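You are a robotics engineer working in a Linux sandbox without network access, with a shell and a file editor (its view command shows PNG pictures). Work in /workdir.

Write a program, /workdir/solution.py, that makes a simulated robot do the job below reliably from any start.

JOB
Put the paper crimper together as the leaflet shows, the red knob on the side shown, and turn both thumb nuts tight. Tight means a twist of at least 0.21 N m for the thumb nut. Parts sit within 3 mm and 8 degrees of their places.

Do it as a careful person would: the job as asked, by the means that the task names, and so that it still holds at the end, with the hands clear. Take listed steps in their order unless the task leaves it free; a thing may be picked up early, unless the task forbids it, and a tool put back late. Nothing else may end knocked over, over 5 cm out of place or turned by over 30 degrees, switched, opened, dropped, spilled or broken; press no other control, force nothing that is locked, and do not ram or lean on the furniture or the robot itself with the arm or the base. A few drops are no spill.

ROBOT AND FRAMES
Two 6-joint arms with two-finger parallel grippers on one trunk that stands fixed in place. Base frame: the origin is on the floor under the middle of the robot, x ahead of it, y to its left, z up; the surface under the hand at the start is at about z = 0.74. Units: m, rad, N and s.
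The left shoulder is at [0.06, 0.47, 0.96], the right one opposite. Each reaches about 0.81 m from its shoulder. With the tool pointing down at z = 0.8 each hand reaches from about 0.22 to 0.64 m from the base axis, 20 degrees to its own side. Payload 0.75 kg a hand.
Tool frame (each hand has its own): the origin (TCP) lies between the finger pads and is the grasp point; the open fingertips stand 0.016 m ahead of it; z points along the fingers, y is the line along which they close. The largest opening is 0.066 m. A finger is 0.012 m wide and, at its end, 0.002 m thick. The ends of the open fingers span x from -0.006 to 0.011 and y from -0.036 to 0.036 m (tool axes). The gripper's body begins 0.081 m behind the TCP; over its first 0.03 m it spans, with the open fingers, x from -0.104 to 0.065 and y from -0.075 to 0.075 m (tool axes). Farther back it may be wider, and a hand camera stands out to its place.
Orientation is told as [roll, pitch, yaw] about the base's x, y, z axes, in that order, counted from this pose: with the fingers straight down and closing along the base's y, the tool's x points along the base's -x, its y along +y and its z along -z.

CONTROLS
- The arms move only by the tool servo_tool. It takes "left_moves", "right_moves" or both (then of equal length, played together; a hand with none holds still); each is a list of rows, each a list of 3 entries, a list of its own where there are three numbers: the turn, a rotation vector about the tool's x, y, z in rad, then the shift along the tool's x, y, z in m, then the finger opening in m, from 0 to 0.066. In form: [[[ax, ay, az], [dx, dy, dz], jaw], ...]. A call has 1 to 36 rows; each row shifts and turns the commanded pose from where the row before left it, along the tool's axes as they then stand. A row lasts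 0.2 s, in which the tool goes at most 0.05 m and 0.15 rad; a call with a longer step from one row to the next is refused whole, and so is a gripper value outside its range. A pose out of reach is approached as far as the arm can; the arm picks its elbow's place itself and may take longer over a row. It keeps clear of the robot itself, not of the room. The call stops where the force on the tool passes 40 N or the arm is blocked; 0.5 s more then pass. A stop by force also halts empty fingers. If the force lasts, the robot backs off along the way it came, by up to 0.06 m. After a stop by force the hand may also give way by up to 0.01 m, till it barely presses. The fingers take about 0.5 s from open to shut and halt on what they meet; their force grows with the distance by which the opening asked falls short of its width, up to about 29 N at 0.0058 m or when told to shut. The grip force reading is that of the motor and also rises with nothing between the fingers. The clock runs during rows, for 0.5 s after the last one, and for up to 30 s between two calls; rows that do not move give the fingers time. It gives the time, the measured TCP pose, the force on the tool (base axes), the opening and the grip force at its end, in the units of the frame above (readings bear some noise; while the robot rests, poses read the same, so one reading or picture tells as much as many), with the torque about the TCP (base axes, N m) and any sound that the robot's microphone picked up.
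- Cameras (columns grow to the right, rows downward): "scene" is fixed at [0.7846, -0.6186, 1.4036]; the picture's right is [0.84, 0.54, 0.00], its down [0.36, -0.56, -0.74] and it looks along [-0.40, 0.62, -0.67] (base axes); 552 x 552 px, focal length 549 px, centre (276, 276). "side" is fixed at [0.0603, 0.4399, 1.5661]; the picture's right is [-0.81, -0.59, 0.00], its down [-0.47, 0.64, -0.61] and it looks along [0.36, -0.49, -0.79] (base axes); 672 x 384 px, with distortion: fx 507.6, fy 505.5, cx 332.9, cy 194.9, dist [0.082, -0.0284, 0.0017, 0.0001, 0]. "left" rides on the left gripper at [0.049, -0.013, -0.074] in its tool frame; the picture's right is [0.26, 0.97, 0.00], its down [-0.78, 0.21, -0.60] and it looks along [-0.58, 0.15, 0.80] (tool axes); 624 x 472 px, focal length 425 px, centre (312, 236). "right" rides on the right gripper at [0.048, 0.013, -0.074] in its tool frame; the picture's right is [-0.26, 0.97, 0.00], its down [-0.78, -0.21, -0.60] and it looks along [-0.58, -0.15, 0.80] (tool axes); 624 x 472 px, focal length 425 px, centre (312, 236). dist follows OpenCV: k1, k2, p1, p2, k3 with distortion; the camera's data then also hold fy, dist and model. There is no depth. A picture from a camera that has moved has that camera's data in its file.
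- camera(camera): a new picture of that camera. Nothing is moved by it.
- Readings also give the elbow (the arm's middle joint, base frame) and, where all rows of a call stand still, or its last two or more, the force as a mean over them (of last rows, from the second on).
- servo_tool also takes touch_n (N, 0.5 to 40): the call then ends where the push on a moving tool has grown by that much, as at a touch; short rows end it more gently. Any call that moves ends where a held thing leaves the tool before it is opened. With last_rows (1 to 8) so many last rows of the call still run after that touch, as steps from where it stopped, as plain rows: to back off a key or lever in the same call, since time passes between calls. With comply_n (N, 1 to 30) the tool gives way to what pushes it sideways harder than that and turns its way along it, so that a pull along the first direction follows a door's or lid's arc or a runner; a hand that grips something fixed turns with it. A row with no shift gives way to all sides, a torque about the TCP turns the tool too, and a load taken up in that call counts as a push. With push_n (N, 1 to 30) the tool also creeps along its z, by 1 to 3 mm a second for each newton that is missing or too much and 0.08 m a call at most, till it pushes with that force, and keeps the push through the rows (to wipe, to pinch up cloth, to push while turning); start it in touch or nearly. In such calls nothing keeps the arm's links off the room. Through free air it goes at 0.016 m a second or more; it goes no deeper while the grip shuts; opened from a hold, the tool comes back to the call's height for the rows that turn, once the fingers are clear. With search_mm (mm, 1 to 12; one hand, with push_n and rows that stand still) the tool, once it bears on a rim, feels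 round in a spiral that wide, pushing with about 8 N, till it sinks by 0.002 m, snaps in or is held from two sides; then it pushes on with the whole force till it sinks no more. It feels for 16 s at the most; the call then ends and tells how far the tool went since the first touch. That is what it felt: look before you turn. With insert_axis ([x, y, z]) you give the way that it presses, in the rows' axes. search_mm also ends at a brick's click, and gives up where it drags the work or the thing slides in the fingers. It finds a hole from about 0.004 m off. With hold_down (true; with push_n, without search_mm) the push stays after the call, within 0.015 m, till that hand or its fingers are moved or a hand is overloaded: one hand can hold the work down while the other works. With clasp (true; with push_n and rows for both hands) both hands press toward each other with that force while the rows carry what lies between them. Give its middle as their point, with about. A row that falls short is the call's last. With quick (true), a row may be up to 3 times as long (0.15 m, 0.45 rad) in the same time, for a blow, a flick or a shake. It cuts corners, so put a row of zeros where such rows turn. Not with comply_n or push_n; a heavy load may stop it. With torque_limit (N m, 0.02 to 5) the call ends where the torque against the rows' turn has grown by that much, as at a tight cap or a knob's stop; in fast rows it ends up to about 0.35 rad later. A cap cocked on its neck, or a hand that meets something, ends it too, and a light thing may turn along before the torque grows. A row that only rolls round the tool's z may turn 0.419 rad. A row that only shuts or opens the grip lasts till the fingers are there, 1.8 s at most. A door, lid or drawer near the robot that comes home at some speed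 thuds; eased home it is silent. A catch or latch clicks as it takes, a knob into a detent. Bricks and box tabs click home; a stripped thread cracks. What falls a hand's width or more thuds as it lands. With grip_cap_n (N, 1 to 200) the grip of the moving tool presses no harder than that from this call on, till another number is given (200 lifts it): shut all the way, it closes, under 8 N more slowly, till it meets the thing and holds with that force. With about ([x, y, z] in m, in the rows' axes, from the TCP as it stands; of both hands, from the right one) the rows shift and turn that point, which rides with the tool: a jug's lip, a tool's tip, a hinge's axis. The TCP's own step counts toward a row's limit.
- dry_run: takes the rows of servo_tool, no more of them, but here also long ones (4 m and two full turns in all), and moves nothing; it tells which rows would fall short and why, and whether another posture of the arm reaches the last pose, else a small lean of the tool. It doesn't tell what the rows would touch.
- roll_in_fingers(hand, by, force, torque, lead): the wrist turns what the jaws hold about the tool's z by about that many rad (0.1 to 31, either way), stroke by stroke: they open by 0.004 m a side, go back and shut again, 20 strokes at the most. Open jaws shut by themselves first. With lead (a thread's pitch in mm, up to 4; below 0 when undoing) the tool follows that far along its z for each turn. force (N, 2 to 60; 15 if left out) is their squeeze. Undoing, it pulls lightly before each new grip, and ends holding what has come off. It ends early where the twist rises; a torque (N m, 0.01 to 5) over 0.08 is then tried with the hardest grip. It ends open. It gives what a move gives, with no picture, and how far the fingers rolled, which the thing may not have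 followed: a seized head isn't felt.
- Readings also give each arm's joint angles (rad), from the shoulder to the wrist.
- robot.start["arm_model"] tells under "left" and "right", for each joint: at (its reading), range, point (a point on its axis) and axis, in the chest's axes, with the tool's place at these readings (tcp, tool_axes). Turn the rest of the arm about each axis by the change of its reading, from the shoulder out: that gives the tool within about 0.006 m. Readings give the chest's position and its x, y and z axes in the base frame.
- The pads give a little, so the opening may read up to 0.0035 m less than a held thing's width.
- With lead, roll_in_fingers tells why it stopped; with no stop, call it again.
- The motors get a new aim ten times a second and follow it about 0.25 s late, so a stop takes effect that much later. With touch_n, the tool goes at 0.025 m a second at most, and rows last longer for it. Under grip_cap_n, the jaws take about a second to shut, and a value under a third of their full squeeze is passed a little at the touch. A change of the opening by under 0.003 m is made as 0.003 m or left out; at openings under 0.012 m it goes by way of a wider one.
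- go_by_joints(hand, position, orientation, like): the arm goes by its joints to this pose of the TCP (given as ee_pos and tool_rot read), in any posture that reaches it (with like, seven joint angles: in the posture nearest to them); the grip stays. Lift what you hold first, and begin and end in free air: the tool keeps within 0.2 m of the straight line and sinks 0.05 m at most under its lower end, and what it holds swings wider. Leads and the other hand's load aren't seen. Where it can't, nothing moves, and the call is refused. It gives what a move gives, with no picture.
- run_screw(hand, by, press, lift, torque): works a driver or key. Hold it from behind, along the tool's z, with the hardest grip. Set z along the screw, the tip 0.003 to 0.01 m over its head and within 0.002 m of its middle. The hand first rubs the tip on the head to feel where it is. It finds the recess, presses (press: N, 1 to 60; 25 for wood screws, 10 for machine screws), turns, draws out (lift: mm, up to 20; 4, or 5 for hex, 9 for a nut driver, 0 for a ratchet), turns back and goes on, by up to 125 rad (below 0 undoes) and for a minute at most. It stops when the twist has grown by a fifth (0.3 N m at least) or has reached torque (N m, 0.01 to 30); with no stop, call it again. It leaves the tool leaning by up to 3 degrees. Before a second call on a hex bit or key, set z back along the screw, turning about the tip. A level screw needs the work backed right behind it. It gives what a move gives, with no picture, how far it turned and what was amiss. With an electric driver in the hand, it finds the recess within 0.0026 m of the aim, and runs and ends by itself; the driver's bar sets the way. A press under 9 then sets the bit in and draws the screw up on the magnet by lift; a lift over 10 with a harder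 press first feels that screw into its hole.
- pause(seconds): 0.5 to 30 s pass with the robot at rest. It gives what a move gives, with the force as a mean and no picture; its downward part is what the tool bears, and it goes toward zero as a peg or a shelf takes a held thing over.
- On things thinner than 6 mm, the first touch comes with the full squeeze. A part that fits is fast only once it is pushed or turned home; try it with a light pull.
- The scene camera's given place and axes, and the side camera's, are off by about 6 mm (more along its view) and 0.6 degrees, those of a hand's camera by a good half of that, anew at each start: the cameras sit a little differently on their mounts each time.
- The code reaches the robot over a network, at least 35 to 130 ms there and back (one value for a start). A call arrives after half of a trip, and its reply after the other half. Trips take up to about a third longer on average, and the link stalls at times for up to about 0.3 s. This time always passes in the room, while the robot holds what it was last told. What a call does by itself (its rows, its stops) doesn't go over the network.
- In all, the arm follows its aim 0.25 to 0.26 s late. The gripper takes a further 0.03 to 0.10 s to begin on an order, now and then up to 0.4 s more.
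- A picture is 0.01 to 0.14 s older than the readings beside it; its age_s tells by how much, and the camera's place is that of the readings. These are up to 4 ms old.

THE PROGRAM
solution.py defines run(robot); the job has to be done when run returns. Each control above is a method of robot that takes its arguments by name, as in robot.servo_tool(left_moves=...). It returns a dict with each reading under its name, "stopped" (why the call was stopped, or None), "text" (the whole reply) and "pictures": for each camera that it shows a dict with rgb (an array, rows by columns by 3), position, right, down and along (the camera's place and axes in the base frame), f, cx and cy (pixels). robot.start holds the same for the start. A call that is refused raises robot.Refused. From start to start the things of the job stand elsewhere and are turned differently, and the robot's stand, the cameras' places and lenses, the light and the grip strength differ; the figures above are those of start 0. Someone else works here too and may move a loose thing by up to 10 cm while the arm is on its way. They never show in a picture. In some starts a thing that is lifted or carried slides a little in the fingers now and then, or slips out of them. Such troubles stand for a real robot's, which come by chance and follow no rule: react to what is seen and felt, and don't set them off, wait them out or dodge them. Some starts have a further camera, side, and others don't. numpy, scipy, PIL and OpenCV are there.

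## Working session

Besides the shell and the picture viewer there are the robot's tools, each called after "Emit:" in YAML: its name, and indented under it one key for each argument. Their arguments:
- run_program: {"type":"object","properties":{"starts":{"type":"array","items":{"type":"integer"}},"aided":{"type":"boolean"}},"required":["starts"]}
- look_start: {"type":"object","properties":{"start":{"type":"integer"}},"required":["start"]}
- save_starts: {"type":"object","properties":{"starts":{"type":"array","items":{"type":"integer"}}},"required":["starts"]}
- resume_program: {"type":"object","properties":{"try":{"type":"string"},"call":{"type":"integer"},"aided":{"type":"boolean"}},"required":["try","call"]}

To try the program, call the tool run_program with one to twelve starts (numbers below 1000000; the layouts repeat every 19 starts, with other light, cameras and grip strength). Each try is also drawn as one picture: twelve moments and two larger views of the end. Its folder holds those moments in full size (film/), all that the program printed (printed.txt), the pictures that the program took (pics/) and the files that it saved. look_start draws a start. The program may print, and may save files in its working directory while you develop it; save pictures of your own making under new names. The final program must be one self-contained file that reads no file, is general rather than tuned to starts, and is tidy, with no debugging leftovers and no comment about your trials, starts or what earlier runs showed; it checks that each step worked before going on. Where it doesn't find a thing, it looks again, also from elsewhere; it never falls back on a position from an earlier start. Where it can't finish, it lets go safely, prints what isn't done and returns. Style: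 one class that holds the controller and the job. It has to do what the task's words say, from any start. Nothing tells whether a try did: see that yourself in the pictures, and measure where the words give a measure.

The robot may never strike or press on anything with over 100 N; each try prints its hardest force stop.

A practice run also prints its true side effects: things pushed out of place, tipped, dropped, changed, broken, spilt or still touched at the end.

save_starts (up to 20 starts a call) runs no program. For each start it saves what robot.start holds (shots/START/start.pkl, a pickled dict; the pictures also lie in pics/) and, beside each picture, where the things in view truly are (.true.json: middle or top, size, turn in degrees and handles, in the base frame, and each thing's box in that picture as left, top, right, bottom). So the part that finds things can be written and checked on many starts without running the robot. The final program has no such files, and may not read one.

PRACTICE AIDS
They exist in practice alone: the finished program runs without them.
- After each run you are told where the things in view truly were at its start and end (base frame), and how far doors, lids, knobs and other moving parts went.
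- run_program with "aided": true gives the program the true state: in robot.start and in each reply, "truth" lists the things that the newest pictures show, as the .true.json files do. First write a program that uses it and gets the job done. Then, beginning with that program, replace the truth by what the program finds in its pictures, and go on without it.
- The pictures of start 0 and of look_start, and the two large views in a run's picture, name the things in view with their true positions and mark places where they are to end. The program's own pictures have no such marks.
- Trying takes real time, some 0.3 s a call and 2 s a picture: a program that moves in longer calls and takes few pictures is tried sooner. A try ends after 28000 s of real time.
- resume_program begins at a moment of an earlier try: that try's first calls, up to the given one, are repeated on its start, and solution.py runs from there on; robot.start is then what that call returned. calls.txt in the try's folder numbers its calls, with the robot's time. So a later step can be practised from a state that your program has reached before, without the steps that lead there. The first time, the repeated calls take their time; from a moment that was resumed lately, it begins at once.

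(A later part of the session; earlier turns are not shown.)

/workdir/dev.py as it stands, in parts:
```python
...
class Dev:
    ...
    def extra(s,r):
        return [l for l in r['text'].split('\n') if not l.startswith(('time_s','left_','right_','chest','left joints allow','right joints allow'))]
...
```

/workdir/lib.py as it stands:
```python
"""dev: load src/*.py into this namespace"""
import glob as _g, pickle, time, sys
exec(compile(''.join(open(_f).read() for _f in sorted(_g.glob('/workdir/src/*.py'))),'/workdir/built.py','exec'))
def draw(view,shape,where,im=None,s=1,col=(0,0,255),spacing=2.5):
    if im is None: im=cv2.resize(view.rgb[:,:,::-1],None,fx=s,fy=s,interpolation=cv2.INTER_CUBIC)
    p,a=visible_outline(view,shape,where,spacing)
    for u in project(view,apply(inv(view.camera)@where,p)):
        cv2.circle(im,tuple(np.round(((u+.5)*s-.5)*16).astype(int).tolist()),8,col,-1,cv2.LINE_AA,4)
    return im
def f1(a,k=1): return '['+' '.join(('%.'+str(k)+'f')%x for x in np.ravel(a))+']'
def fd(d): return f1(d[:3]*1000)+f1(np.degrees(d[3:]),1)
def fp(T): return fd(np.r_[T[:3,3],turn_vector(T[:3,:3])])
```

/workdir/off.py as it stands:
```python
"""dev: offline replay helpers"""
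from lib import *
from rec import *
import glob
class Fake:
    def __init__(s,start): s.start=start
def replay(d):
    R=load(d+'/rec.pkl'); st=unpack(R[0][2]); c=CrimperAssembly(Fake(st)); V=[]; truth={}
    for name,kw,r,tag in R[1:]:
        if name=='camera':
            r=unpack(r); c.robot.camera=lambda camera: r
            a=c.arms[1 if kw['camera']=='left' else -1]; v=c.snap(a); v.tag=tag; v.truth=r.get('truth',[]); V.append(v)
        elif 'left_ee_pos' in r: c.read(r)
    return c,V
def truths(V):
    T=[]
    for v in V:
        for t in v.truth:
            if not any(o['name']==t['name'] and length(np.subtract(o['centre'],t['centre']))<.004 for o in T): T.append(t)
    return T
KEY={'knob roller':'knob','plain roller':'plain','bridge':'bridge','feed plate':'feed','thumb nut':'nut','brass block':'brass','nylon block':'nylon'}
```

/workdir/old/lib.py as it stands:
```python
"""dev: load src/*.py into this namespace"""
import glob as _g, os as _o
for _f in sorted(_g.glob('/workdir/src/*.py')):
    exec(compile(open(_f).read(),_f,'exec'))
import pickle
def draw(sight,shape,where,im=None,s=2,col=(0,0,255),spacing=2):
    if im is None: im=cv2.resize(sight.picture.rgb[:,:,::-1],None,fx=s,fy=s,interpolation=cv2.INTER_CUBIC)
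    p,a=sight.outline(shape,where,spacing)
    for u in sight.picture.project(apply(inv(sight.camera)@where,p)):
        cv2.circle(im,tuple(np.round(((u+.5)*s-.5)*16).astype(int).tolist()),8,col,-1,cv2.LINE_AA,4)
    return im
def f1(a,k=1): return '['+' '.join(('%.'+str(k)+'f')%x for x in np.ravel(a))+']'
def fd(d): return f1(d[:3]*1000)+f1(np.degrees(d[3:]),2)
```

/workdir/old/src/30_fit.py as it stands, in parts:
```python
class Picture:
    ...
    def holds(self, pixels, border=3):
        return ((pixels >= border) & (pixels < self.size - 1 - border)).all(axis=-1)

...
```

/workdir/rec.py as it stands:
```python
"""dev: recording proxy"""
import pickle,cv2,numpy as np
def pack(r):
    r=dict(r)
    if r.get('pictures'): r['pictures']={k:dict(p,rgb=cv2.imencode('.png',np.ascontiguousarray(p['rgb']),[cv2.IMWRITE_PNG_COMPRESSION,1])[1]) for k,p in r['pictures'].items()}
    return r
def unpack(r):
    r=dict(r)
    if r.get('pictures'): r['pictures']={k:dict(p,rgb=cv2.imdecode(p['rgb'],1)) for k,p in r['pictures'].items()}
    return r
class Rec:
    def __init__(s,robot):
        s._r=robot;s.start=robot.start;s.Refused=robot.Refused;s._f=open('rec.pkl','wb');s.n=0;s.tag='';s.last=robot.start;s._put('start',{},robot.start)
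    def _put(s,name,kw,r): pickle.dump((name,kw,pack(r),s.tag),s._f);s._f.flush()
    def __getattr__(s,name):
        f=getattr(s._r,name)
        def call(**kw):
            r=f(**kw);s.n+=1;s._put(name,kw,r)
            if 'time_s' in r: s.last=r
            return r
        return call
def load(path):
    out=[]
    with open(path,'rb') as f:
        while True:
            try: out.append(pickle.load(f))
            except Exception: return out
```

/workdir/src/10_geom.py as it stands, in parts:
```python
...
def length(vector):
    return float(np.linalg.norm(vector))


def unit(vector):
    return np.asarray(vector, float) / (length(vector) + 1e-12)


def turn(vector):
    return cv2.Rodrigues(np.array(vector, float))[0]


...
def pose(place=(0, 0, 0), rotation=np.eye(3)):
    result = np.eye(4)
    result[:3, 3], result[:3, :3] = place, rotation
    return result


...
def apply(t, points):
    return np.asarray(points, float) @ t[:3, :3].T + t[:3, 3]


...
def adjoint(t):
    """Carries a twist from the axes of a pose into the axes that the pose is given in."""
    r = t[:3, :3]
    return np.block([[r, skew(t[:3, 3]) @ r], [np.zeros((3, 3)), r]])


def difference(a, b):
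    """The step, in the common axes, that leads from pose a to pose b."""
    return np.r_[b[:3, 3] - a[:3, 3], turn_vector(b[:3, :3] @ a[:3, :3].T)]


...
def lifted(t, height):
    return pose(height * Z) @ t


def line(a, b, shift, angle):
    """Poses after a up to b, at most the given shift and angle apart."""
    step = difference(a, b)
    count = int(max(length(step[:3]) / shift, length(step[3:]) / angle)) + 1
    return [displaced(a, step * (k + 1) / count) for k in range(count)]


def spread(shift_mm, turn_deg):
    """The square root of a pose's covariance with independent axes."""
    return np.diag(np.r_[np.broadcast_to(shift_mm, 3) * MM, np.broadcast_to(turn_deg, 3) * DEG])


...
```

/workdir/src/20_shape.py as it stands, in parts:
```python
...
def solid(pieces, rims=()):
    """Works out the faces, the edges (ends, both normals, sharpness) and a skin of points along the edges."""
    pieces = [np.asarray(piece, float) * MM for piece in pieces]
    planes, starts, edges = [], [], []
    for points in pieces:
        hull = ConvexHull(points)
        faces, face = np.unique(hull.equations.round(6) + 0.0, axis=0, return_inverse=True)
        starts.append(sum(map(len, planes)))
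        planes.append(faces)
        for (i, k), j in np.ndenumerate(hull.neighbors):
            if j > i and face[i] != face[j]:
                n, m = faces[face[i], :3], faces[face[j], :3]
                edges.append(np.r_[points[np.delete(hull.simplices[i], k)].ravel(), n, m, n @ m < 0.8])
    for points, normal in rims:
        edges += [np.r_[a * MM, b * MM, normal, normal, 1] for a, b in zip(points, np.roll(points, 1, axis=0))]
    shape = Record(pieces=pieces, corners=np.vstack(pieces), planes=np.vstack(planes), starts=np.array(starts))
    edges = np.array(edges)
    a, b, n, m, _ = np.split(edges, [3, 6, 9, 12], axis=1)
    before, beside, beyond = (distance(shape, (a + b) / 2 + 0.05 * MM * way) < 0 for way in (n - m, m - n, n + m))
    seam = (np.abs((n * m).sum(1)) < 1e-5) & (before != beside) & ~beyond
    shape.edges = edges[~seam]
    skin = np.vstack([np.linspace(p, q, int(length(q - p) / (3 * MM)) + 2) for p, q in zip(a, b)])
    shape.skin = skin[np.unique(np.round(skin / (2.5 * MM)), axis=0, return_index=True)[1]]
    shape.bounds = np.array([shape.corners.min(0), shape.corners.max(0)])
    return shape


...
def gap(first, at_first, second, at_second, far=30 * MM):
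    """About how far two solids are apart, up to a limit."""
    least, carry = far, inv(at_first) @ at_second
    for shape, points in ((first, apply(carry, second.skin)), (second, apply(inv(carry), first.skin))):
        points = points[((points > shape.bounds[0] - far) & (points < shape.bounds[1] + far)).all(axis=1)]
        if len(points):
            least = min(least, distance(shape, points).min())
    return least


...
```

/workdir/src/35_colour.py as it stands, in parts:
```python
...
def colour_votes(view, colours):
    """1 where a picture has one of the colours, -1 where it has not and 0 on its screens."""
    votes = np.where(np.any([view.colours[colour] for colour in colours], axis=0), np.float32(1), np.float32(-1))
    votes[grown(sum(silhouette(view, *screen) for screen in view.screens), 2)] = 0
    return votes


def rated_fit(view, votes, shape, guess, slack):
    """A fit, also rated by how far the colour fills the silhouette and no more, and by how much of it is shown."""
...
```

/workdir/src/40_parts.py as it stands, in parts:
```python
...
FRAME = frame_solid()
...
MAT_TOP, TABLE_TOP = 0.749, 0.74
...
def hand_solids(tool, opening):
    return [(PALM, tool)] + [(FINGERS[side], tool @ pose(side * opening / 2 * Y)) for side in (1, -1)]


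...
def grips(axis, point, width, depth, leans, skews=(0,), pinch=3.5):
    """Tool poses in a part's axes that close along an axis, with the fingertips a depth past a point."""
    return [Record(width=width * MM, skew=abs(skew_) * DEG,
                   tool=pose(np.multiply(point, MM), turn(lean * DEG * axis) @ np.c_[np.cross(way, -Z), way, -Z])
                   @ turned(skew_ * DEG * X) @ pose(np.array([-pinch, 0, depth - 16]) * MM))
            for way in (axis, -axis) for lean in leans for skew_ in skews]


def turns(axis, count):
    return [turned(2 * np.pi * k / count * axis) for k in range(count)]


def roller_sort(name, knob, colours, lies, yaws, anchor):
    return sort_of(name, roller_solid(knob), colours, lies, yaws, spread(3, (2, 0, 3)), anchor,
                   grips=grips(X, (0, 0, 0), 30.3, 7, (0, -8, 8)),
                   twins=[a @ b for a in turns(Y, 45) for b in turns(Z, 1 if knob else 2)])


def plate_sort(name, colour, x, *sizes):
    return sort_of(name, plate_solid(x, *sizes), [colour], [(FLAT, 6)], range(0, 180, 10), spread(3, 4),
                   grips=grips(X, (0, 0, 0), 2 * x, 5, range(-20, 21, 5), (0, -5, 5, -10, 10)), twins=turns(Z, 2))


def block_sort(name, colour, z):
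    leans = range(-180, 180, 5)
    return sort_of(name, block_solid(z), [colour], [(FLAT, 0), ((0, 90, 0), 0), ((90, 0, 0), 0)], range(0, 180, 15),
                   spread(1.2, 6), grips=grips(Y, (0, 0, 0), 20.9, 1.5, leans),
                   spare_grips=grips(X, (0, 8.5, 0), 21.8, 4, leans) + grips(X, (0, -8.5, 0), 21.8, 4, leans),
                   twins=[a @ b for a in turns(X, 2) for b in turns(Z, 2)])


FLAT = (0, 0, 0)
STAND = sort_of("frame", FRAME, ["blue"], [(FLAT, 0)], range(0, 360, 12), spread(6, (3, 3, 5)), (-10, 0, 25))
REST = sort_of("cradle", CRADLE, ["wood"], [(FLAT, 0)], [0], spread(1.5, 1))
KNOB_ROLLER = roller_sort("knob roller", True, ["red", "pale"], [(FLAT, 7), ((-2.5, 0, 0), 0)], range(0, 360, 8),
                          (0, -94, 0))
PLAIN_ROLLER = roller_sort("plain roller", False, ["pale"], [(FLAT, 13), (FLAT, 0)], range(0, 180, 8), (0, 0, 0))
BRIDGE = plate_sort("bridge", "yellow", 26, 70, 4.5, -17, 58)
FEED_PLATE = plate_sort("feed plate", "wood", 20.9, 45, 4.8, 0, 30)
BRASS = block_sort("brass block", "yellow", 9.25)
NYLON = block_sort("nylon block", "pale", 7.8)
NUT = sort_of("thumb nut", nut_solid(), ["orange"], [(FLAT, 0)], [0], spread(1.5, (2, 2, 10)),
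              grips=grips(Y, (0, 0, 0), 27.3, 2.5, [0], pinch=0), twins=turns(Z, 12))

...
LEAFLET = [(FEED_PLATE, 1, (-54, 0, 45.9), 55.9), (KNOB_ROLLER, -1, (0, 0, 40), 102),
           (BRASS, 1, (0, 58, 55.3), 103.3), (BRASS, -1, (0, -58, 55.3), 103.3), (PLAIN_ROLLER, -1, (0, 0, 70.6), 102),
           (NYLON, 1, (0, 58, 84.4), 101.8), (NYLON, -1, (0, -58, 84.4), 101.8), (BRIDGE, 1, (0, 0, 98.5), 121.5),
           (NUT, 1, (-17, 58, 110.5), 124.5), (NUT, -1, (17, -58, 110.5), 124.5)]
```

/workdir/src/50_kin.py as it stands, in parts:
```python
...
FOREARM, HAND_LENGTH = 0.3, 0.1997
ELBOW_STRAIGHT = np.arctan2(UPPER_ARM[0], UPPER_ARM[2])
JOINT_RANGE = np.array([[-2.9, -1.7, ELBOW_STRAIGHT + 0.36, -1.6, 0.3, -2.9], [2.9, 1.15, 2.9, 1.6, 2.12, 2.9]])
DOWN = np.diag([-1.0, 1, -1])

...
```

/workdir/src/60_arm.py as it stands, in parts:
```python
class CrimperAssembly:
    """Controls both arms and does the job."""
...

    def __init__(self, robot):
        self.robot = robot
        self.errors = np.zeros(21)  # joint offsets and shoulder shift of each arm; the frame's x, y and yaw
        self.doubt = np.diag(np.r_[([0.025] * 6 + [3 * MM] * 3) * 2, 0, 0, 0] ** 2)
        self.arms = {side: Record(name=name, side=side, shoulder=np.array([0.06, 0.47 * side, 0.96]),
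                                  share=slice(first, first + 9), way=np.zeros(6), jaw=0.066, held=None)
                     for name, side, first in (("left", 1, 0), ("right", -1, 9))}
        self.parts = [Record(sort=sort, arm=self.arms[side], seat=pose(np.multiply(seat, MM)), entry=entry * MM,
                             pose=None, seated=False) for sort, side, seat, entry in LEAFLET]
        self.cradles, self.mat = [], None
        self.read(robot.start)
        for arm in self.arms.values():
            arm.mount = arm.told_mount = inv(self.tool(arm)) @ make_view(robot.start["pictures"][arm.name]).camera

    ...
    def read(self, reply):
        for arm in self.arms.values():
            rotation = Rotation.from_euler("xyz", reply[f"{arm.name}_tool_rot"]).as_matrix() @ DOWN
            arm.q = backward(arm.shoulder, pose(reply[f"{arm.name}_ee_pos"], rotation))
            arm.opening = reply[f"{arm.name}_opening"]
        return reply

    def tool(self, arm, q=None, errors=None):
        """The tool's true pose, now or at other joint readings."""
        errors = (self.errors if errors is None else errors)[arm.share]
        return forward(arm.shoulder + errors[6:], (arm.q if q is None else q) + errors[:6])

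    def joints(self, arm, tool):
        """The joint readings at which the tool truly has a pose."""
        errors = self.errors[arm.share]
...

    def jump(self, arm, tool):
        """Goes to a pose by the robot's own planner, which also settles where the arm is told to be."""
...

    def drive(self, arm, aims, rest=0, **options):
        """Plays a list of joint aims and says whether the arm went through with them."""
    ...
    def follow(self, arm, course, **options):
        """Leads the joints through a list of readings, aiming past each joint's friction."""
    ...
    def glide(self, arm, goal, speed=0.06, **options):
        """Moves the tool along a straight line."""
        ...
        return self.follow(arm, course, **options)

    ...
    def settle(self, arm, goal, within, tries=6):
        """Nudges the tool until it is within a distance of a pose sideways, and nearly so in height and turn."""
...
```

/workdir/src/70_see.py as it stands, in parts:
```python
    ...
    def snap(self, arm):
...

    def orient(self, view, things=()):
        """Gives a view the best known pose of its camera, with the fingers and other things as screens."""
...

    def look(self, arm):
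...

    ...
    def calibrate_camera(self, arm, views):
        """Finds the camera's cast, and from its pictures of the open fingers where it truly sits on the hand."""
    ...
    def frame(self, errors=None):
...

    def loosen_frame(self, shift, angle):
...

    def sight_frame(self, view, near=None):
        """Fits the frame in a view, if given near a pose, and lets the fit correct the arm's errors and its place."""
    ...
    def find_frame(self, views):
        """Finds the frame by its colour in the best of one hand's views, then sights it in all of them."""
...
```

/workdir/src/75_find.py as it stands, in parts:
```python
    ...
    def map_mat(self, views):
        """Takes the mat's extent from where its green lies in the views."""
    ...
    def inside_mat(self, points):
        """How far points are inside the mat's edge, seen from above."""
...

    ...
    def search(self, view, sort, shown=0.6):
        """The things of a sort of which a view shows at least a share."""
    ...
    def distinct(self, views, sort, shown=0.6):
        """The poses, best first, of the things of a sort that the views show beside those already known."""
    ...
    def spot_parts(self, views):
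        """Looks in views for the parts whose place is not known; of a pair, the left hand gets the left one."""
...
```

```bash
cd /workdir; python - <<'E'
s=open('/workdir/src/20_shape.py').read()
s=s.replace('''    shape.bounds = np.array([shape.corners.min(0), shape.corners.max(0)])
''','''    shape.bounds = np.array([shape.corners.min(0), shape.corners.max(0)])
    shape.middle, shape.radius = shape.bounds.mean(0), length(np.diff(shape.bounds, axis=0)) / 2
''')
s=s.replace('''    least, carry = far, inv(at_first) @ at_second
''','''    least, carry = far, inv(at_first) @ at_second
    if length(apply(carry, second.middle) - first.middle) > first.radius + second.radius + far:
        return far
''')
open('/workdir/src/20_shape.py','w').write(s)
s=open('/workdir/src/50_kin.py').read()
s=s.replace("DOWN = np.diag","REACH = 0.594\nDOWN = np.diag")
open('/workdir/src/50_kin.py','w').write(s)
s=open('/workdir/src/40_parts.py').read()
s=s.replace("(-10, 0, 25))\n","""(-10, 0, 25),
                grips=[grip for y in (30, -30) for yaw in range(0, 180, 15)
                       for grip in grips(turn(yaw * DEG * Z)[0], (-54, y, 28), 14, 6, range(-30, 31, 5))])
""")
open('/workdir/src/40_parts.py','w').write(s)
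E
cat > src/80_plan.py <<'E'

    # Planning grips and ways

    def reaches(self, arm, tool):
        q = self.joints(arm, tool)
        return ((JOINT_RANGE[0] < q) & (q < JOINT_RANGE[1])).all()

    def room(self, solids, things):
        """The least gap between some solids and the things or the ground."""
        return min(min([self.height(*one)] + [gap(*one, *other) for other in things]) for one in solids)

    def strain(self, arm, tools):
        """What speaks against each of some tool poses: leaning, stretching and turning away from the present."""
        lean = np.arccos(np.clip(-tools[:, 2, 2], -1, 1))
        stretch = np.linalg.norm(tools[:, :3, 3] - HAND_LENGTH * tools[:, :3, 2] - arm.shoulder, axis=1)
        cost = lean**2 + 30 * np.maximum(stretch - 0.555, 0) ** 2 - 0.004 * tools[:, :3, 0] @ self.tool(arm)[:3, 0]
        return np.where((stretch < REACH - 0.004) & (lean < 50 * DEG), cost, np.inf)

    def easiest(self, arm, tools, opening, things, wanted):
        """The cost and the index of the best tool pose that the arm reaches with room for the hand."""
        costs, best = self.strain(arm, tools), (np.inf, None)
        for index in np.argsort(costs)[:40]:
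            if costs[index] >= best[0]:
                break
            if all(self.reaches(arm, tools[index] @ pose(-back * Z)) for back in (0, self.HOVER)):
                room = self.room(hand_solids(tools[index], opening), things)
                cost = costs[index] + 60 * max(wanted - room, 0)
                if room > wanted - 5 * MM and cost < best[0]:
                    best = cost, index
        return best

    def plan(self, arm, part, goals, choice):
        """The best of a choice of grips by which an arm can take a part and bring it to one of the goals."""
        twins, things, best = np.array(part.sort.twins), self.things(but=part), None
        starts, ends = part.pose @ twins, (np.array(goals)[:, None] @ twins).reshape(-1, 4, 4)
        bounds = [sum(self.strain(arm, poses @ grip.tool).min() for poses in (starts, ends)) + grip.cost
                  for grip in choice]
        for bound, grip in sorted(zip(bounds, choice), key=lambda pair: pair[0]):
            if bound >= (best.cost if best else np.inf):
                break
            taking, start = self.easiest(arm, starts @ grip.tool, grip.width + 8 * MM, things, 5 * MM)
            if start is None:
                continue
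            leaving, end = self.easiest(arm, ends @ grip.tool, grip.width + 6 * MM, things, 3.5 * MM)
            if taking + leaving + grip.cost < (best.cost if best else np.inf):
                best = Record(cost=taking + leaving + grip.cost, grip=grip, start=starts[start], end=ends[end],
                              twin=twins[end % len(twins)], tool=starts[start] @ grip.tool)
        return best

    def within_reach(self, arm, tool):
        """A tool pose, drawn level toward the shoulder as far as the arm needs."""
        wrist = tool[:3, 3] - HAND_LENGTH * tool[:3, 2] - arm.shoulder
        excess = length(wrist[:2]) - np.sqrt((REACH - 0.006) ** 2 - wrist[2] ** 2)
        return pose(-max(excess, 0) * unit(wrist * [1, 1, 0])) @ tool

    def travel(self, arm, goal):
        """Takes the hand and what it holds to a pose, no higher than it must to pass over everything."""
        start, things = self.tool(arm), self.things(but=arm.held and arm.held.part)
        for level in np.arange(0.82, 0.96, 0.015):
            first, last = (self.within_reach(arm, lifted(tool, max(level - tool[2, 3], 0))) for tool in (start, goal))
            a, b = self.joints(arm, first), self.joints(arm, last)
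            across = np.linspace(a, b, int(max(np.abs(b - a).max() / 0.11, length((last - first)[:3, 3]) / 0.03)) + 2)
            if all(self.room(self.load(arm, self.tool(arm, q)), things) > 16 * MM for q in across):
                break
        up, down = ([self.joints(arm, tool) for tool in line(*ends, 0.02, 0.1)] for ends in ((start, first), (last, goal)))
        return self.follow(arm, up + list(across[1:]) + down)

    def load(self, arm, tool):
        """The solids of a hand at a pose and of what it holds."""
        held = [(arm.held.part.sort.shape, tool @ arm.held.pose)] if arm.held else []
        return hand_solids(tool, max(arm.opening, arm.jaw)) + held
E
sed -i 's/Record(width=width \* MM, skew=abs(skew_) \* DEG,/Record(width=width * MM, cost=10 * (skew_ * DEG) ** 2,/' src/40_parts.py
cat > src/85_hand.py <<'E'

    # Taking and leaving parts

    def set_jaw(self, arm, opening):
        arm.jaw = min(opening, 0.066)
        return self.drive(arm, [], rest=1)

    def relocate(self, part, view, widely):
        """Finds a loose part again in a close view, near its last place or else anywhere in the view."""
        sort = part.sort
        self.orient(view, self.things(but=part))
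        finds = [rated_fit(view, colour_votes(view, sort.colours), sort.shape, part.pose, 1.5 * sort.slack)]
        if widely or not finds[0].good:
            finds += self.search(view, sort, 0.35)
        finds = [found for found in finds if found.good and found.shown > 0.2]
        if finds:
            part.pose = max(finds, key=lambda found: found.merit - 3 * length((found.pose - part.pose)[:3, 3])).pose
        return bool(finds)

    def approach(self, arm, part, goals, choice):
        """Brings the open fingers close over a part, looking on the way; gives the plan, or None if it has gone."""
        arm.jaw, plan, seen = 0.066, self.plan(arm, part, goals, choice), False
        for _ in range(6):
            if plan is None:
                return None
            error = difference(self.tool(arm), plan.tool @ pose(-self.HOVER * Z))
            if seen and length(error[:3]) < 0.018 and length(error[3:]) < 15 * DEG:
                break
            self.travel(arm, plan.tool @ pose(-self.HOVER * Z))
            view = self.look(arm)
            seen = self.relocate(part, view, widely=True)
            if not seen:
                part.pose = None
                return None
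            self.cradles += self.distinct([view], REST, 0.5)
            plan = self.plan(arm, part, goals, choice)
        else:
            return None
        room = self.room(hand_solids(plan.tool, plan.grip.width + 16 * MM)[1:], self.things(but=part))
        arm.jaw = min(plan.grip.width + np.clip(16 * MM + 2 * (room - 4 * MM), 8 * MM, 16 * MM), 0.066)
        tops = apply(inv(plan.tool) @ plan.start, part.sort.shape.corners)
        self.glide(arm, plan.tool @ pose((tops[np.abs(tops[:, 0]) < 0.05, 2].min() - 22 * MM) * Z))
        part.pose = plan.start
        if not self.relocate(part, self.look(arm), widely=False) or length((part.pose - plan.start)[:3, 3]) > 6 * MM:
            return None
        plan.tool = pose((part.pose - plan.start)[:3, 3]) @ plan.tool
        return plan

    def take(self, arm, part, plan):
        """Closes in on a part, grips it and lifts it; says whether the hand then holds it as planned."""
        self.glide(arm, plan.tool, speed=0.04)
        self.settle(arm, plan.tool, 1.2 * MM, tries=3)
        self.set_jaw(arm, 0)
        if not -4.5 * MM < arm.opening - plan.grip.width < 2 * MM:
            return False
        arm.held = Record(part=part, pose=inv(plan.grip.tool), width=plan.grip.width)
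        arm.held.pose[[0, 2], 3] = (inv(self.tool(arm)) @ part.pose)[[0, 2], 3]
        self.glide(arm, lifted(self.tool(arm), 0.035))
        return self.inspect(arm, self.look(arm), 2.5)

    def inspect(self, arm, view, slack):
        """Finds how the held part sits between the fingers, and says whether it is still there."""
        held = arm.held
        if arm.opening < held.width - 5 * MM:
            return False
        self.orient(view)
        shape, basis = held.part.sort.shape, adjoint(inv(held.pose)) @ (slack * spread((1, 0.3, 1), (1, 2, 0.8)))
        basis[3:][np.diag(held.part.sort.slack)[3:] == 0] = 0
        found = rated_fit(view, colour_votes(view, held.part.sort.colours), shape, view.tool @ held.pose, basis)
        if found.match < 0.5 or found.fill < 0.6:
            return False
        held.pose = inv(view.tool) @ found.pose
        return True

    def let_go(self, arm, back):
        """Opens the fingers a little and draws them back along their length."""
        self.set_jaw(arm, (arm.held.width if arm.held else arm.opening) + 6 * MM)
        arm.held = None
        self.glide(arm, self.within_reach(arm, self.tool(arm) @ pose(-back * Z)), speed=0.08)

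    # Lowering parts into the frame

    def over_seat(self, part, twin, height):
        """The tool pose that holds a part over its seat with its middle at a height in the frame."""
        return self.frame() @ lifted(part.seat, height - part.seat[2, 3]) @ twin @ inv(part.arm.held.pose)

    def held_height(self, arm):
        return (self.tool(arm) @ arm.held.pose)[2, 3] - MAT_TOP

    def sight_both(self, arm):
        """Sights the held part and the frame in one picture."""
        view = self.look(arm)
        if not self.inspect(arm, view, 1.0):
            return False
        held = arm.held.part.sort.shape, view.tool @ arm.held.pose
        return self.sight_frame(self.orient(view, self.things(but=arm.held.part)[1:] + [held])) is not None

    def line_up(self, part, twin):
        """Holds a part just over its way in, looking and correcting until it is in line."""
        arm = part.arm
        for clearance in np.array([5, 3, 2.5, 2.5, 2.5, 2.5]) * MM:
            if not self.sight_both(arm):
                return False
            error = difference(self.tool(arm), self.over_seat(part, twin, part.entry + clearance))
            if length(error[:2]) < 0.5 * MM and length(error[3:]) < 1 * DEG and error[2] > -4 * MM:
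                break
            self.settle(arm, self.over_seat(part, twin, part.entry + clearance), 0.35 * MM, tries=3)
        return True

    def lower(self, part, twin):
        """Lowers a lined-up part to just over its seat, and says whether it went in."""
        arm, last = part.arm, part.seat[2, 3] + part.sort.drop
        for height in (max(last, part.entry - 11 * MM), last):
            self.glide(arm, self.over_seat(part, twin, height), speed=0.025 if height > last else 0.04)
            if self.held_height(arm) > height + 4 * MM:
                return False
        return True

    def is_seated(self, part):
        view = self.look(part.arm)
        self.sight_frame(self.orient(view, self.things()[1:]))
        self.orient(view, self.things(but=part))
        found = fit(view, part.sort.shape, self.frame() @ part.seat, spread((1, 1, 2), 1.5), spacing=2.0)
        return found.match > 0.5 and length(found.twist[:3]) < 2.5 * MM
E
python - <<'E'
s=open('/workdir/src/40_parts.py').read()
s=s.replace("grips=grips(X, (0, 0, 0), 30.3, 7, (0, -8, 8)),","grips=grips(X, (0, 0, 0), 30.3, 7, (0, -8, 8)), drop=0,")
s=s.replace("(0, -5, 5, -10, 10)), twins=turns(Z, 2))","(0, -5, 5, -10, 10)), twins=turns(Z, 2),\n                   drop=0)")
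s=s.replace("grips=grips(Y, (0, 0, 0), 20.9, 1.5, leans),","grips=grips(Y, (0, 0, 0), 20.9, 1.5, leans), drop=5.5 * MM,")
s=s.replace("twins=turns(Z, 12))","twins=turns(Z, 12), drop=0)")
s=s.replace("leans = range(-180, 180, 5)","leans = range(-90, 90, 5)")
open('/workdir/src/40_parts.py','w').write(s)
s=open('/workdir/src/60_arm.py').read()
s=s.replace('''
    def __init__''','''    HOVER = 0.06

    def __init__''')
open('/workdir/src/60_arm.py','w').write(s)
E
cat > src/90_job.py <<'E'

    # The job

    def park(self, arm):
        arm.jaw = 0.066
        self.travel(arm, pose((0.24, 0.42 * arm.side, 1.0), DOWN))

    def sweep(self, arm, stations):
        """Takes pictures from stations given as x, y, z, yaw and pitch for the left hand."""
        views, arm.jaw = [], 0.066
        for x, y, z, yaw, pitch in stations:
            rotation = turn(yaw * arm.side * DEG * Z) @ turn(pitch * DEG * Y) @ DOWN
            self.glide(arm, pose((x, y * arm.side, z), rotation), speed=0.2)
            views.append(self.snap(arm))
        self.glide(arm, pose((0.24, 0.42 * arm.side, 1.0), DOWN), speed=0.2)
        return views

    def survey(self):
        """Calibrates both hands and maps the mat, the frame, the parts and the cradles."""
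        views = []
        for arm in self.arms.values():
            self.jump(arm, pose((0.24, 0.42 * arm.side, 1.0), DOWN))
        for arm in self.arms.values():
            own = self.sweep(arm, STATIONS)
            self.calibrate_camera(arm, own)
            if not self.find_frame(own):
                raise RuntimeError("the frame is not to be seen")
            views += own
        self.map_mat(views)
        self.spot_parts(views)
        self.cradles = self.distinct(views, REST, 0.3)

    def work_spot(self):
        """The frame's nearest pose on the mat at which each hand stands upright over its own stud."""
        def cost(spot):
            stretch = max(length(apply(spot, part.seat[:3, 3])[:2] - part.arm.shoulder[:2]) for part in self.parts[-2:])
            overhang = -self.inside_mat(apply(spot, FRAME.bounds)).min()
            return 8 * max(stretch - 0.56, 0) + 20 * max(overhang - 0.012, 0) + length((spot - self.frame())[:3, 3])

        return min((pose((x, y, MAT_TOP)) for x in np.arange(0.3, 0.6, 0.005) for y in np.arange(-0.1, 0.1, 0.005)), key=cost)

    def refind_frame(self, arm, shift, angle):
        self.loosen_frame(shift, angle)
        return self.sight_frame(self.orient(self.snap(arm), self.things()[1:]))

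    def draw_frame(self, spot):
        """Draws the frame by one of its posts to a pose."""
        def cost(option):
            arm, grip = option
            lead = unit(apply(self.frame(), grip.tool[:3, 3])[:2] - self.frame()[:2, 3]) @ unit((spot - self.frame())[:2, 3])
            return self.strain(arm, np.array([self.frame(), spot]) @ grip.tool).sum() - 0.1 * lead

        for arm, grip in sorted(product(self.arms.values(), STAND.grips), key=cost):
            tools = [self.frame() @ grip.tool, spot @ grip.tool, self.frame() @ grip.tool @ pose(-0.1 * Z)]
            if all(self.reaches(arm, tool) for tool in tools) and self.room(hand_solids(tools[0], 0.028), self.things()) > 5 * MM:
                break
        else:
            raise RuntimeError("no hand reaches the frame")
        arm.jaw = 0.028
        self.travel(arm, self.frame() @ grip.tool @ pose(-0.07 * Z))
        self.refind_frame(arm, 2 * MM, 0.01)
        self.glide(arm, self.frame() @ grip.tool)
        self.settle(arm, self.frame() @ grip.tool, 1.5 * MM, tries=3)
        self.set_jaw(arm, 0)
        for _ in range(3):
            before, hold = self.tool(arm), inv(self.frame()) @ self.tool(arm)
            self.glide(arm, spot @ hold, speed=0.04)
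            moved = self.tool(arm) @ inv(hold)
            self.errors[18:] = *moved[:2, 3], np.arctan2(moved[1, 0], moved[0, 0])
            self.refind_frame(arm, 4 * MM, 0.08)
            error = difference(self.frame(), spot)
            if length(error[:2]) < 5 * MM and abs(error[5]) < 5 * DEG:
                break
        self.let_go(arm, 0.07)
        self.refind_frame(arm, 2 * MM, 0.02)
        return arm
E
cat >> src/40_parts.py <<'E'
E
python - <<'E'
s=open('/workdir/src/40_parts.py').read()
s=s.rstrip('\n')+'''

# Where the left hand looks from (the right one is its mirror image): x, y, z, yaw and pitch.
STATIONS = [(0.24, 0.34, 0.98, 0, 0), (0.24, 0.10, 0.98, 0, 0), (0.36, 0.17, 0.95, -40, -8), (0.42, 0.40, 0.97, -80, 0),
            (0.45, 0.24, 0.96, -100, 8)]


'''
open('/workdir/src/40_parts.py','w').write(s)
E
cat > t.py <<'E'
from off import *
for n in sys.argv[1:]:
    d='runs/013_start'+n
    c=CrimperAssembly.__new__(CrimperAssembly); c.__dict__.update(pickle.load(open(d+'/state.pkl','rb')))
    for p,(sort,*_) in zip(c.parts,LEAFLET): p.sort=sort
    b=c.mat.pose[:3,3]
    print(n,'cradles',' '.join(f1((w[:2,3]-b[:2])*1000,0) for w in c.cradles))
    t0=time.time();spot=c.work_spot(); print('  spot',fp(spot),'frame',fp(c.frame()),'%.1f'%(time.time()-t0))
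    c.errors[18:]=*spot[:2,3],0
    for p in c.parts:
        t0=time.time();pl=c.plan(p.arm,p,[lifted(spot@p.seat,p.sort.drop)],p.sort.grips)
        ln=lambda T:np.degrees(np.arccos(-T[2,2]))
        print('  ',KEY[p.sort.name],p.arm.name,f1(p.pose[:2,3],2),None if pl is None else 'cost %.2f skew %.2f lean %.0f %.0f'%(pl.cost,pl.grip.cost,ln(pl.tool),ln(pl.end@pl.grip.tool)),'%.1fs'%(time.time()-t0))
        p.seated=True
E
./py t.py 1 6 7 10
```

```text
1 cradles [105 -199] [19 -314]
  spot [455.0 -15.0 749.0][0.0 0.0 0.0] frame [592.2 -20.1 749.0][0.0 0.0 0.5] 0.2
   feed left [0.56 0.29] cost 0.03 skew 0.00 lean 5 5 0.0s
   knob right [0.49 -0.32] cost 0.06 skew 0.00 lean 7 8 0.1s
   brass left [0.39 -0.06] None 0.2s
   brass right [0.56 -0.13] cost 0.17 skew 0.00 lean 15 15 0.0s
   plain right [0.68 -0.30] cost 0.35 skew 0.00 lean 16 8 0.1s
   nylon left [0.50 0.22] cost 0.08 skew 0.00 lean 4 5 0.1s
   nylon right [0.41 -0.10] cost 0.61 skew 0.00 lean 20 20 0.2s
   bridge left [0.66 0.24] None 0.0s
   nut left [0.40 0.35] None 0.0s
   nut right [0.47 -0.41] None 0.0s
6 cradles [-212 22] [24 -317] [107 -201] [113 -316] [22 -202]
  spot [435.0 -15.0 749.0][0.0 0.0 0.0] frame [532.3 -20.5 749.0][0.0 0.0 0.7] 0.1
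   feed left [0.50 0.29] cost 0.02 skew 0.00 lean 5 5 0.0s
   knob right [0.52 -0.28] cost 0.06 skew 0.00 lean 10 8 0.0s
   brass left [0.33 -0.04] cost 0.02 skew 0.00 lean 6 5 0.0s
   brass right [0.36 -0.28] cost -0.01 skew 0.00 lean 0 0 0.0s
   plain right [0.60 -0.28] cost 0.04 skew 0.00 lean 0 8 0.0s
   nylon left [0.34 0.13] cost 0.05 skew 0.00 lean 1 0 0.1s
   nylon right [0.33 -0.11] cost 0.04 skew 0.00 lean 2 0 0.1s
   bridge left [0.59 0.24] cost 0.10 skew 0.00 lean 10 10 0.0s
   nut left [0.35 0.35] cost -0.00 skew 0.00 lean 0 0 0.0s
   nut right [0.39 -0.38] cost 0.03 skew 0.00 lean 1 0 0.0s
7 cradles [22 -196] [103 -308] [22 -316] [103 -194] [-210 -66] [-210 -95]
  spot [435.0 -15.0 749.0][0.0 0.0 0.0] frame [529.8 75.8 749.0][0.0 0.0 0.1] 0.1
   feed left [0.50 0.39] cost 0.03 skew 0.00 lean 1 0 0.1s
   knob right [0.39 -0.25] cost 0.05 skew 0.00 lean 7 8 0.0s
   brass left [0.42 0.25] cost 0.00 skew 0.00 lean 3 5 0.0s
   brass right [0.45 -0.16] cost 0.01 skew 0.00 lean 3 5 0.0s
   plain right [0.60 -0.18] cost 0.07 skew 0.00 lean 11 8 0.0s
   nylon left [0.31 0.03] None 0.0s
   nylon right [0.33 -0.04] None 0.2s
   bridge left [0.59 0.34] cost 0.12 skew 0.00 lean 10 10 0.0s
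   nut left [0.38 0.38] cost 0.01 skew 0.00 lean 0 0 0.0s
   nut right [0.41 -0.32] cost 0.01 skew 0.00 lean 0 0 0.0s
10 cradles [104 -316] [107 -200] [23 -317] [20 -203]
  spot [450.0 -15.0 749.0][0.0 0.0 0.0] frame [587.1 -20.3 749.0][0.0 0.0 0.6] 0.1
   feed left [0.55 0.29] cost 0.03 skew 0.00 lean 5 5 0.0s
   knob right [0.57 -0.28] cost 0.08 skew 0.00 lean 10 8 0.1s
   brass left [0.41 -0.14] None 0.0s
   brass right [0.40 -0.30] cost -0.00 skew 0.00 lean 1 0 0.0s
   plain right [0.65 -0.28] cost 0.11 skew 0.00 lean 11 8 0.0s
   nylon left [0.43 -0.02] None 0.2s
   nylon right [0.44 -0.10] None 0.2s
   bridge left [0.64 0.23] cost 0.63 skew 0.08 lean 21 21 0.0s
   nut left [0.41 0.34] cost 0.01 skew 0.00 lean 0 0 0.0s
   nut right [0.42 -0.38] cost 0.02 skew 0.00 lean 0 0 0.0s
```

```bash
cd /workdir; python - <<'E'
import re
def sub(f,a,b):
    s=open('/workdir/src/'+f).read(); assert a in s,(f,a); open('/workdir/src/'+f,'w').write(s.replace(a,b))
sub('50_kin.py','ELBOW_STRAIGHT + 0.36','ELBOW_STRAIGHT + 0.28')
sub('50_kin.py','REACH = 0.594','REACH = 0.598')
sub('80_plan.py','def easiest(self, arm, tools, opening, things, wanted):','def easiest(self, arm, tools, opening, things, wanted, hover):')
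sub('80_plan.py','for back in (0, self.HOVER)','for back in (0, hover)')
sub('80_plan.py','things, 5 * MM)','things, 5 * MM, self.HOVER)')
sub('80_plan.py','things, 3.5 * MM)','things, 3.5 * MM, 0.02)')
sub('90_job.py','overhang - 0.012','overhang - 0.022')
sub('90_job.py','self.cradles = self.distinct(views, REST, 0.3)','self.spot_cradles(views, 0.3)')
sub('85_hand.py','self.cradles += self.distinct([view], REST, 0.5)','self.spot_cradles([view], 0.5)')
open('/workdir/src/75_find.py','a').write('''
    def spot_cradles(self, views, shown):
        self.cradles += [where for where in self.distinct(views, REST, shown) if self.inside_mat(where[:3, 3]) > 0.015
                         and all(gap(CRADLE, where, *thing) > 0 for thing in self.things()
                                 if thing[0] not in (KNOB_ROLLER.shape, PLAIN_ROLLER.shape))]
''')
E
cat > sub.py <<'E'
def sub(f,a,b):
    s=open('/workdir/src/'+f).read(); assert s.count(a)==1,(f,s.count(a),a); open('/workdir/src/'+f,'w').write(s.replace(a,b))
E
./py t.py 1 10
```

```text
1 cradles [105 -199] [19 -314]
  spot [445.0 -15.0 749.0][0.0 0.0 0.0] frame [592.2 -20.1 749.0][0.0 0.0 0.5] 0.2
   feed left [0.56 0.29] cost 0.02 skew 0.00 lean 5 5 0.0s
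   knob right [0.49 -0.32] cost 0.05 skew 0.00 lean 7 8 0.1s
   brass left [0.39 -0.06] None 0.2s
   brass right [0.56 -0.13] cost 0.17 skew 0.00 lean 15 15 0.0s
   plain right [0.68 -0.30] cost 0.34 skew 0.00 lean 16 8 0.1s
   nylon left [0.50 0.22] cost 0.06 skew 0.00 lean 1 0 0.1s
   nylon right [0.41 -0.10] None 0.2s
   bridge left [0.66 0.24] None 0.0s
   nut left [0.40 0.35] cost 0.00 skew 0.00 lean 0 0 0.0s
   nut right [0.47 -0.41] cost 0.01 skew 0.00 lean 1 0 0.0s
10 cradles [104 -316] [107 -200] [23 -317] [20 -203]
  spot [440.0 -15.0 749.0][0.0 0.0 0.0] frame [587.1 -20.3 749.0][0.0 0.0 0.6] 0.2
   feed left [0.55 0.29] cost 0.02 skew 0.00 lean 5 5 0.0s
   knob right [0.57 -0.28] cost 0.07 skew 0.00 lean 10 8 0.1s
   brass left [0.41 -0.14] None 0.0s
   brass right [0.40 -0.30] cost -0.00 skew 0.00 lean 1 0 0.0s
   plain right [0.65 -0.28] cost 0.10 skew 0.00 lean 11 8 0.0s
   nylon left [0.43 -0.02] None 0.3s
   nylon right [0.44 -0.10] None 0.3s
   bridge left [0.64 0.23] cost 0.63 skew 0.08 lean 21 21 0.1s
   nut left [0.41 0.34] cost 0.01 skew 0.00 lean 0 0 0.0s
   nut right [0.42 -0.38] cost 0.01 skew 0.00 lean 0 0 0.0s
```

```bash
cd /workdir; cat > t2.py <<'E'
from off import *
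d='runs/013_start1'
c=CrimperAssembly.__new__(CrimperAssembly); c.__dict__.update(pickle.load(open(d+'/state.pkl','rb')))
for p,(sort,*_) in zip(c.parts,LEAFLET): p.sort=sort
spot=c.work_spot();c.errors[18:]=*spot[:2,3],0
p=c.parts[7];a=p.arm;print(fp(p.pose))
for q in c.parts[:7]: q.seated=True
for g in p.sort.grips:
    T=p.pose@g.tool; s=c.strain(a,T[None])[0]
    if s<9: print('%.2f %.2f'%(s,g.cost),f1(T[:3,2],2),c.reaches(a,T),c.reaches(a,T@pose(-.06*Z)),f1(c.joints(a,T),2),'%.1f'%(1000*c.room(hand_solids(T,g.width+.008),c.things(p))),[ '%.1f'%(1000*c.room(hand_solids(spot@p.seat@w@g.tool,g.width+.006),c.things(p))) for w in p.sort.twins])
E
./py t2.py
```

```text
[656.4 242.7 759.6][-0.2 -1.0 -0.2]
0.18 0.30 [0.19 -0.34 -0.92] True True [-0.29 1.08 0.80 -0.33 1.00 1.38] -1.4 ['11.3', '11.3']
0.13 0.30 [0.19 -0.26 -0.95] True True [-0.32 1.10 0.74 -0.21 1.05 1.30] -1.3 ['11.7', '11.7']
0.10 0.30 [0.19 -0.17 -0.97] True True [-0.35 1.13 0.66 -0.11 1.11 1.23] -1.1 ['12.3', '12.3']
0.17 0.30 [0.19 -0.34 -0.92] True True [-0.28 1.08 0.82 -0.33 0.99 -1.75] -1.4 ['11.6', '11.6']
0.13 0.30 [0.19 -0.26 -0.95] True True [-0.31 1.09 0.76 -0.22 1.04 -1.83] -1.3 ['11.7', '11.7']
0.10 0.30 [0.19 -0.17 -0.97] True True [-0.34 1.12 0.70 -0.11 1.10 -1.90] -1.1 ['12.4', '12.4']
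0.09 0.30 [0.19 -0.09 -0.98] False True [-0.37 1.16 0.61 -0.01 1.17 -1.96] -0.8 ['12.5', '12.5']
```

```bash
cd /workdir; python - <<'E'
from sub import sub
sub('80_plan.py','''        """The least gap between some solids and the things or the ground."""
        return min(min([self.height(*one)] +''','''        """The least gap between some solids and the things or the ground, which they may come nearer to."""
        return min(min([self.height(*one) + 3 * MM] +''')
sub('40_parts.py','2 * x, 5, range(-20, 21, 5)','2 * x, 4, range(-20, 21, 5)')
E
./py t.py 1 | grep bridge
cat > devrun.py <<'E'
"""dev: logging + checkpoints around the controller"""
import sys,os; sys.path.insert(0,'/workdir')
import lib
from lib import *
from rec import Rec
SORTS={s.name:s for s in (KNOB_ROLLER,PLAIN_ROLLER,BRIDGE,FEED_PLATE,NUT,BRASS,NYLON)}
LOG=open('log.txt','w')
class Dev(CrimperAssembly):
    depth=0
    def log(s,*a):
        print('%4d %5.0f '%(s.robot.n+s.n0,s.robot.last.get('time_s',0))+' '*Dev.depth+' '.join(map(str,a)),file=LOG,flush=True)
    def save(s,name):
        d={k:v for k,v in s.__dict__.items() if k not in('robot',)}
        class P(pickle.Pickler):
            def persistent_id(_,o):
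                if isinstance(o,Record) and getattr(o,'name',None) in SORTS and hasattr(o,'lies'): return o.name
        with open('state_%d.pkl'%(s.robot.n+s.n0),'wb') as f: P(f).dump(d)
        s.log('CHECKPOINT',name)
    def load(s,path):
        class U(pickle.Unpickler):
            def persistent_load(_,k): return SORTS[k]
        s.__dict__.update(U(open(path,'rb')).load()); s.n0=int(path.split('_')[-1][:-4])
    def read(s,r):
        if r.get('stopped') or 'out of reach' in r.get('text','') or 'sound' in r.get('text','').lower():
            s.log('!!',r.get('stopped'),[l for l in r['text'].split('\n') if not l.startswith(('left_','right_','time_s','chest'))])
        return super().read(r)
def brief(x):
    if isinstance(x,Record):
        if hasattr(x,'match'): return 'm%.2f n%d %s'%(x.match,x.count,fd(x.twist))+(' f%.2f s%.2f'%(x.fill,x.shown) if hasattr(x,'fill') else '')
        if hasattr(x,'grip'): return 'plan c%.2f lean %.0f>%.0f at %s'%(x.cost,np.degrees(np.arccos(-x.tool[2,2])),np.degrees(np.arccos(-(x.end@x.grip.tool)[2,2])),f1(x.start[:3,3]*1000,0))
        if hasattr(x,'sort'): return x.sort.name.split()[0]+'.'+x.arm.name[0]
        if hasattr(x,'shoulder'): return x.name[0]
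        return ''
    if isinstance(x,np.ndarray) and x.shape==(4,4): return f1(x[:3,3]*1000,0)
    if isinstance(x,(bool,np.bool_,type(None),str,int)): return str(x)
    if isinstance(x,float): return '%.4f'%x
    return ''
def wrap(name,extra=None,enter=False):
    f=getattr(CrimperAssembly,name,None)
    if f is None: return
    def g(s,*a,**k):
        if enter: s.log('>'+name,*[brief(x) for x in a])
        Dev.depth+=1
        try: r=f(s,*a,**k)
        finally: Dev.depth-=1
        s.log(name,*[brief(x) for x in a],'->',brief(r),extra(s,*a) if extra else '')
        return r
    setattr(Dev,name,g)
err=lambda s,a,g,*_:fd(difference(s.tool(a),g))
for n in('travel','glide','settle'): wrap(n,err)
for n in('plan','sight_frame','line_up','lower','is_seated','let_go'): wrap(n)
wrap('relocate',lambda s,p,*_:fp(p.pose))
wrap('inspect',lambda s,a,*_:fp(a.held.pose) if a.held else '')
wrap('set_jaw',lambda s,a,*_:'%.1f'%(a.opening*1000))
for n in('approach','take','draw_frame','install','stage','shift','screw_on','hunt','push_frame'): wrap(n,enter=True)
_fit=lib.rated_fit
def start(robot,state=None):
    r=Rec(robot)
    if state:
        c=Dev.__new__(Dev); c.robot=r; c.load(state); c.read(robot.start)
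    else:
        Dev.n0=0; c=Dev(r)
    return c
E
cat > solution.py <<'E'
import sys; sys.path.insert(0,'/workdir')
from devrun import *
def run(robot):
    c=start(robot); c.survey(); c.save('survey')
    c.log(fp(c.frame()))
    a=c.draw_frame(c.work_spot()); c.log(fp(c.frame())); c.park(a); c.save('drawn')
    for p in c.parts[:8]:
        a=p.arm
        if a is not c.__dict__.get('cur',a): c.park(c.cur)
        c.cur=a
        pl=c.approach(a,p,[lifted(c.frame()@p.seat,p.sort.drop)],p.sort.grips)
        if not pl or not c.take(a,p,pl): return
        c.travel(a,c.over_seat(p,pl.twin,p.entry+.012))
        if not c.line_up(p,pl.twin): return
        c.save('lined')
        if not c.lower(p,pl.twin): return
        c.let_go(a,max(.04,.125-p.seat[2,3])); p.seated=True
        c.is_seated(p); c.save('seated')
E
cat > t2.py <<'E'
import json,glob
for n in range(19):
    fs=glob.glob('shots/%d/*scene*.true.json'%n)+glob.glob('shots/%d/pics/*scene*.true.json'%n)
    if not fs: print(n,'-');continue
    T=json.load(open(fs[0])); T=T if isinstance(T,list) else T.get('things',T)
    b=[t for t in T if 'board' in t['name']][0]['centre']
    print(n,b[:2],' '.join('%s(%d,%d)%s'%(t['name'][0],t['centre'][0]*1000,t['centre'][1]*1000,'T' if t.get('tilt') else '') for t in T if 'block' in t['name']))
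E
./py t2.py
```

```text
   bridge left [0.66 0.24] cost 0.60 skew 0.30 lean 15 14 0.1s
0 [0.45, -0.025] b(328,-103) n(289,73) b(490,-126) n(320,-25)
1 [0.55, -0.025] b(387,-65) n(400,-110) b(557,-132) n(495,215)
2 [0.5, 0.025] b(363,-87) n(388,60) b(477,-132) n(525,254)
3 [0.45, 0.075] b(291,180) n(321,231) b(305,-19) n(287,92)
4 [0.45, 0.075] b(268,-132)T n(267,78)T b(332,-9) n(333,223)
5 [0.5, 0.025] b(314,-255)T n(439,239) b(480,-77) n(383,-85)
6 [0.5, -0.025] b(332,-39) n(334,-118) b(363,-282) n(349,130)
7 [0.5, 0.075] b(428,247) n(335,-41) b(458,-164) n(312,23)T
8 [0.5, 0.025] b(354,150) n(397,278) b(350,-39) n(321,314)T
9 [0.45, -0.025] b(262,-244)T n(269,33)T b(478,-159) n(351,-88)
10 [0.55, -0.025] b(411,-143) n(437,-99) b(393,-296) n(429,-26)
11 [0.45, 0.025] b(306,-237) n(357,67) b(291,-120) n(299,98)
12 [0.45, 0.075] b(352,44) n(393,314) b(312,-59) n(370,130)
13 [0.5, 0.025] b(317,4)T n(459,-86) b(390,-136) n(411,60)
14 [0.5, 0.025] b(362,69) n(461,257) b(333,-231) n(411,35)
15 [0.45, -0.025] b(370,47) n(349,-28) b(433,-161) n(408,310)
16 [0.45, 0.075] b(423,-35) n(439,289) b(333,-48) n(357,47)
17 [0.5, 0.075] b(314,-53)T n(311,54)T b(425,27) n(432,269)
18 [0.45, 0.075] b(267,128)T n(372,290) b(484,-106) n(305,247)
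```

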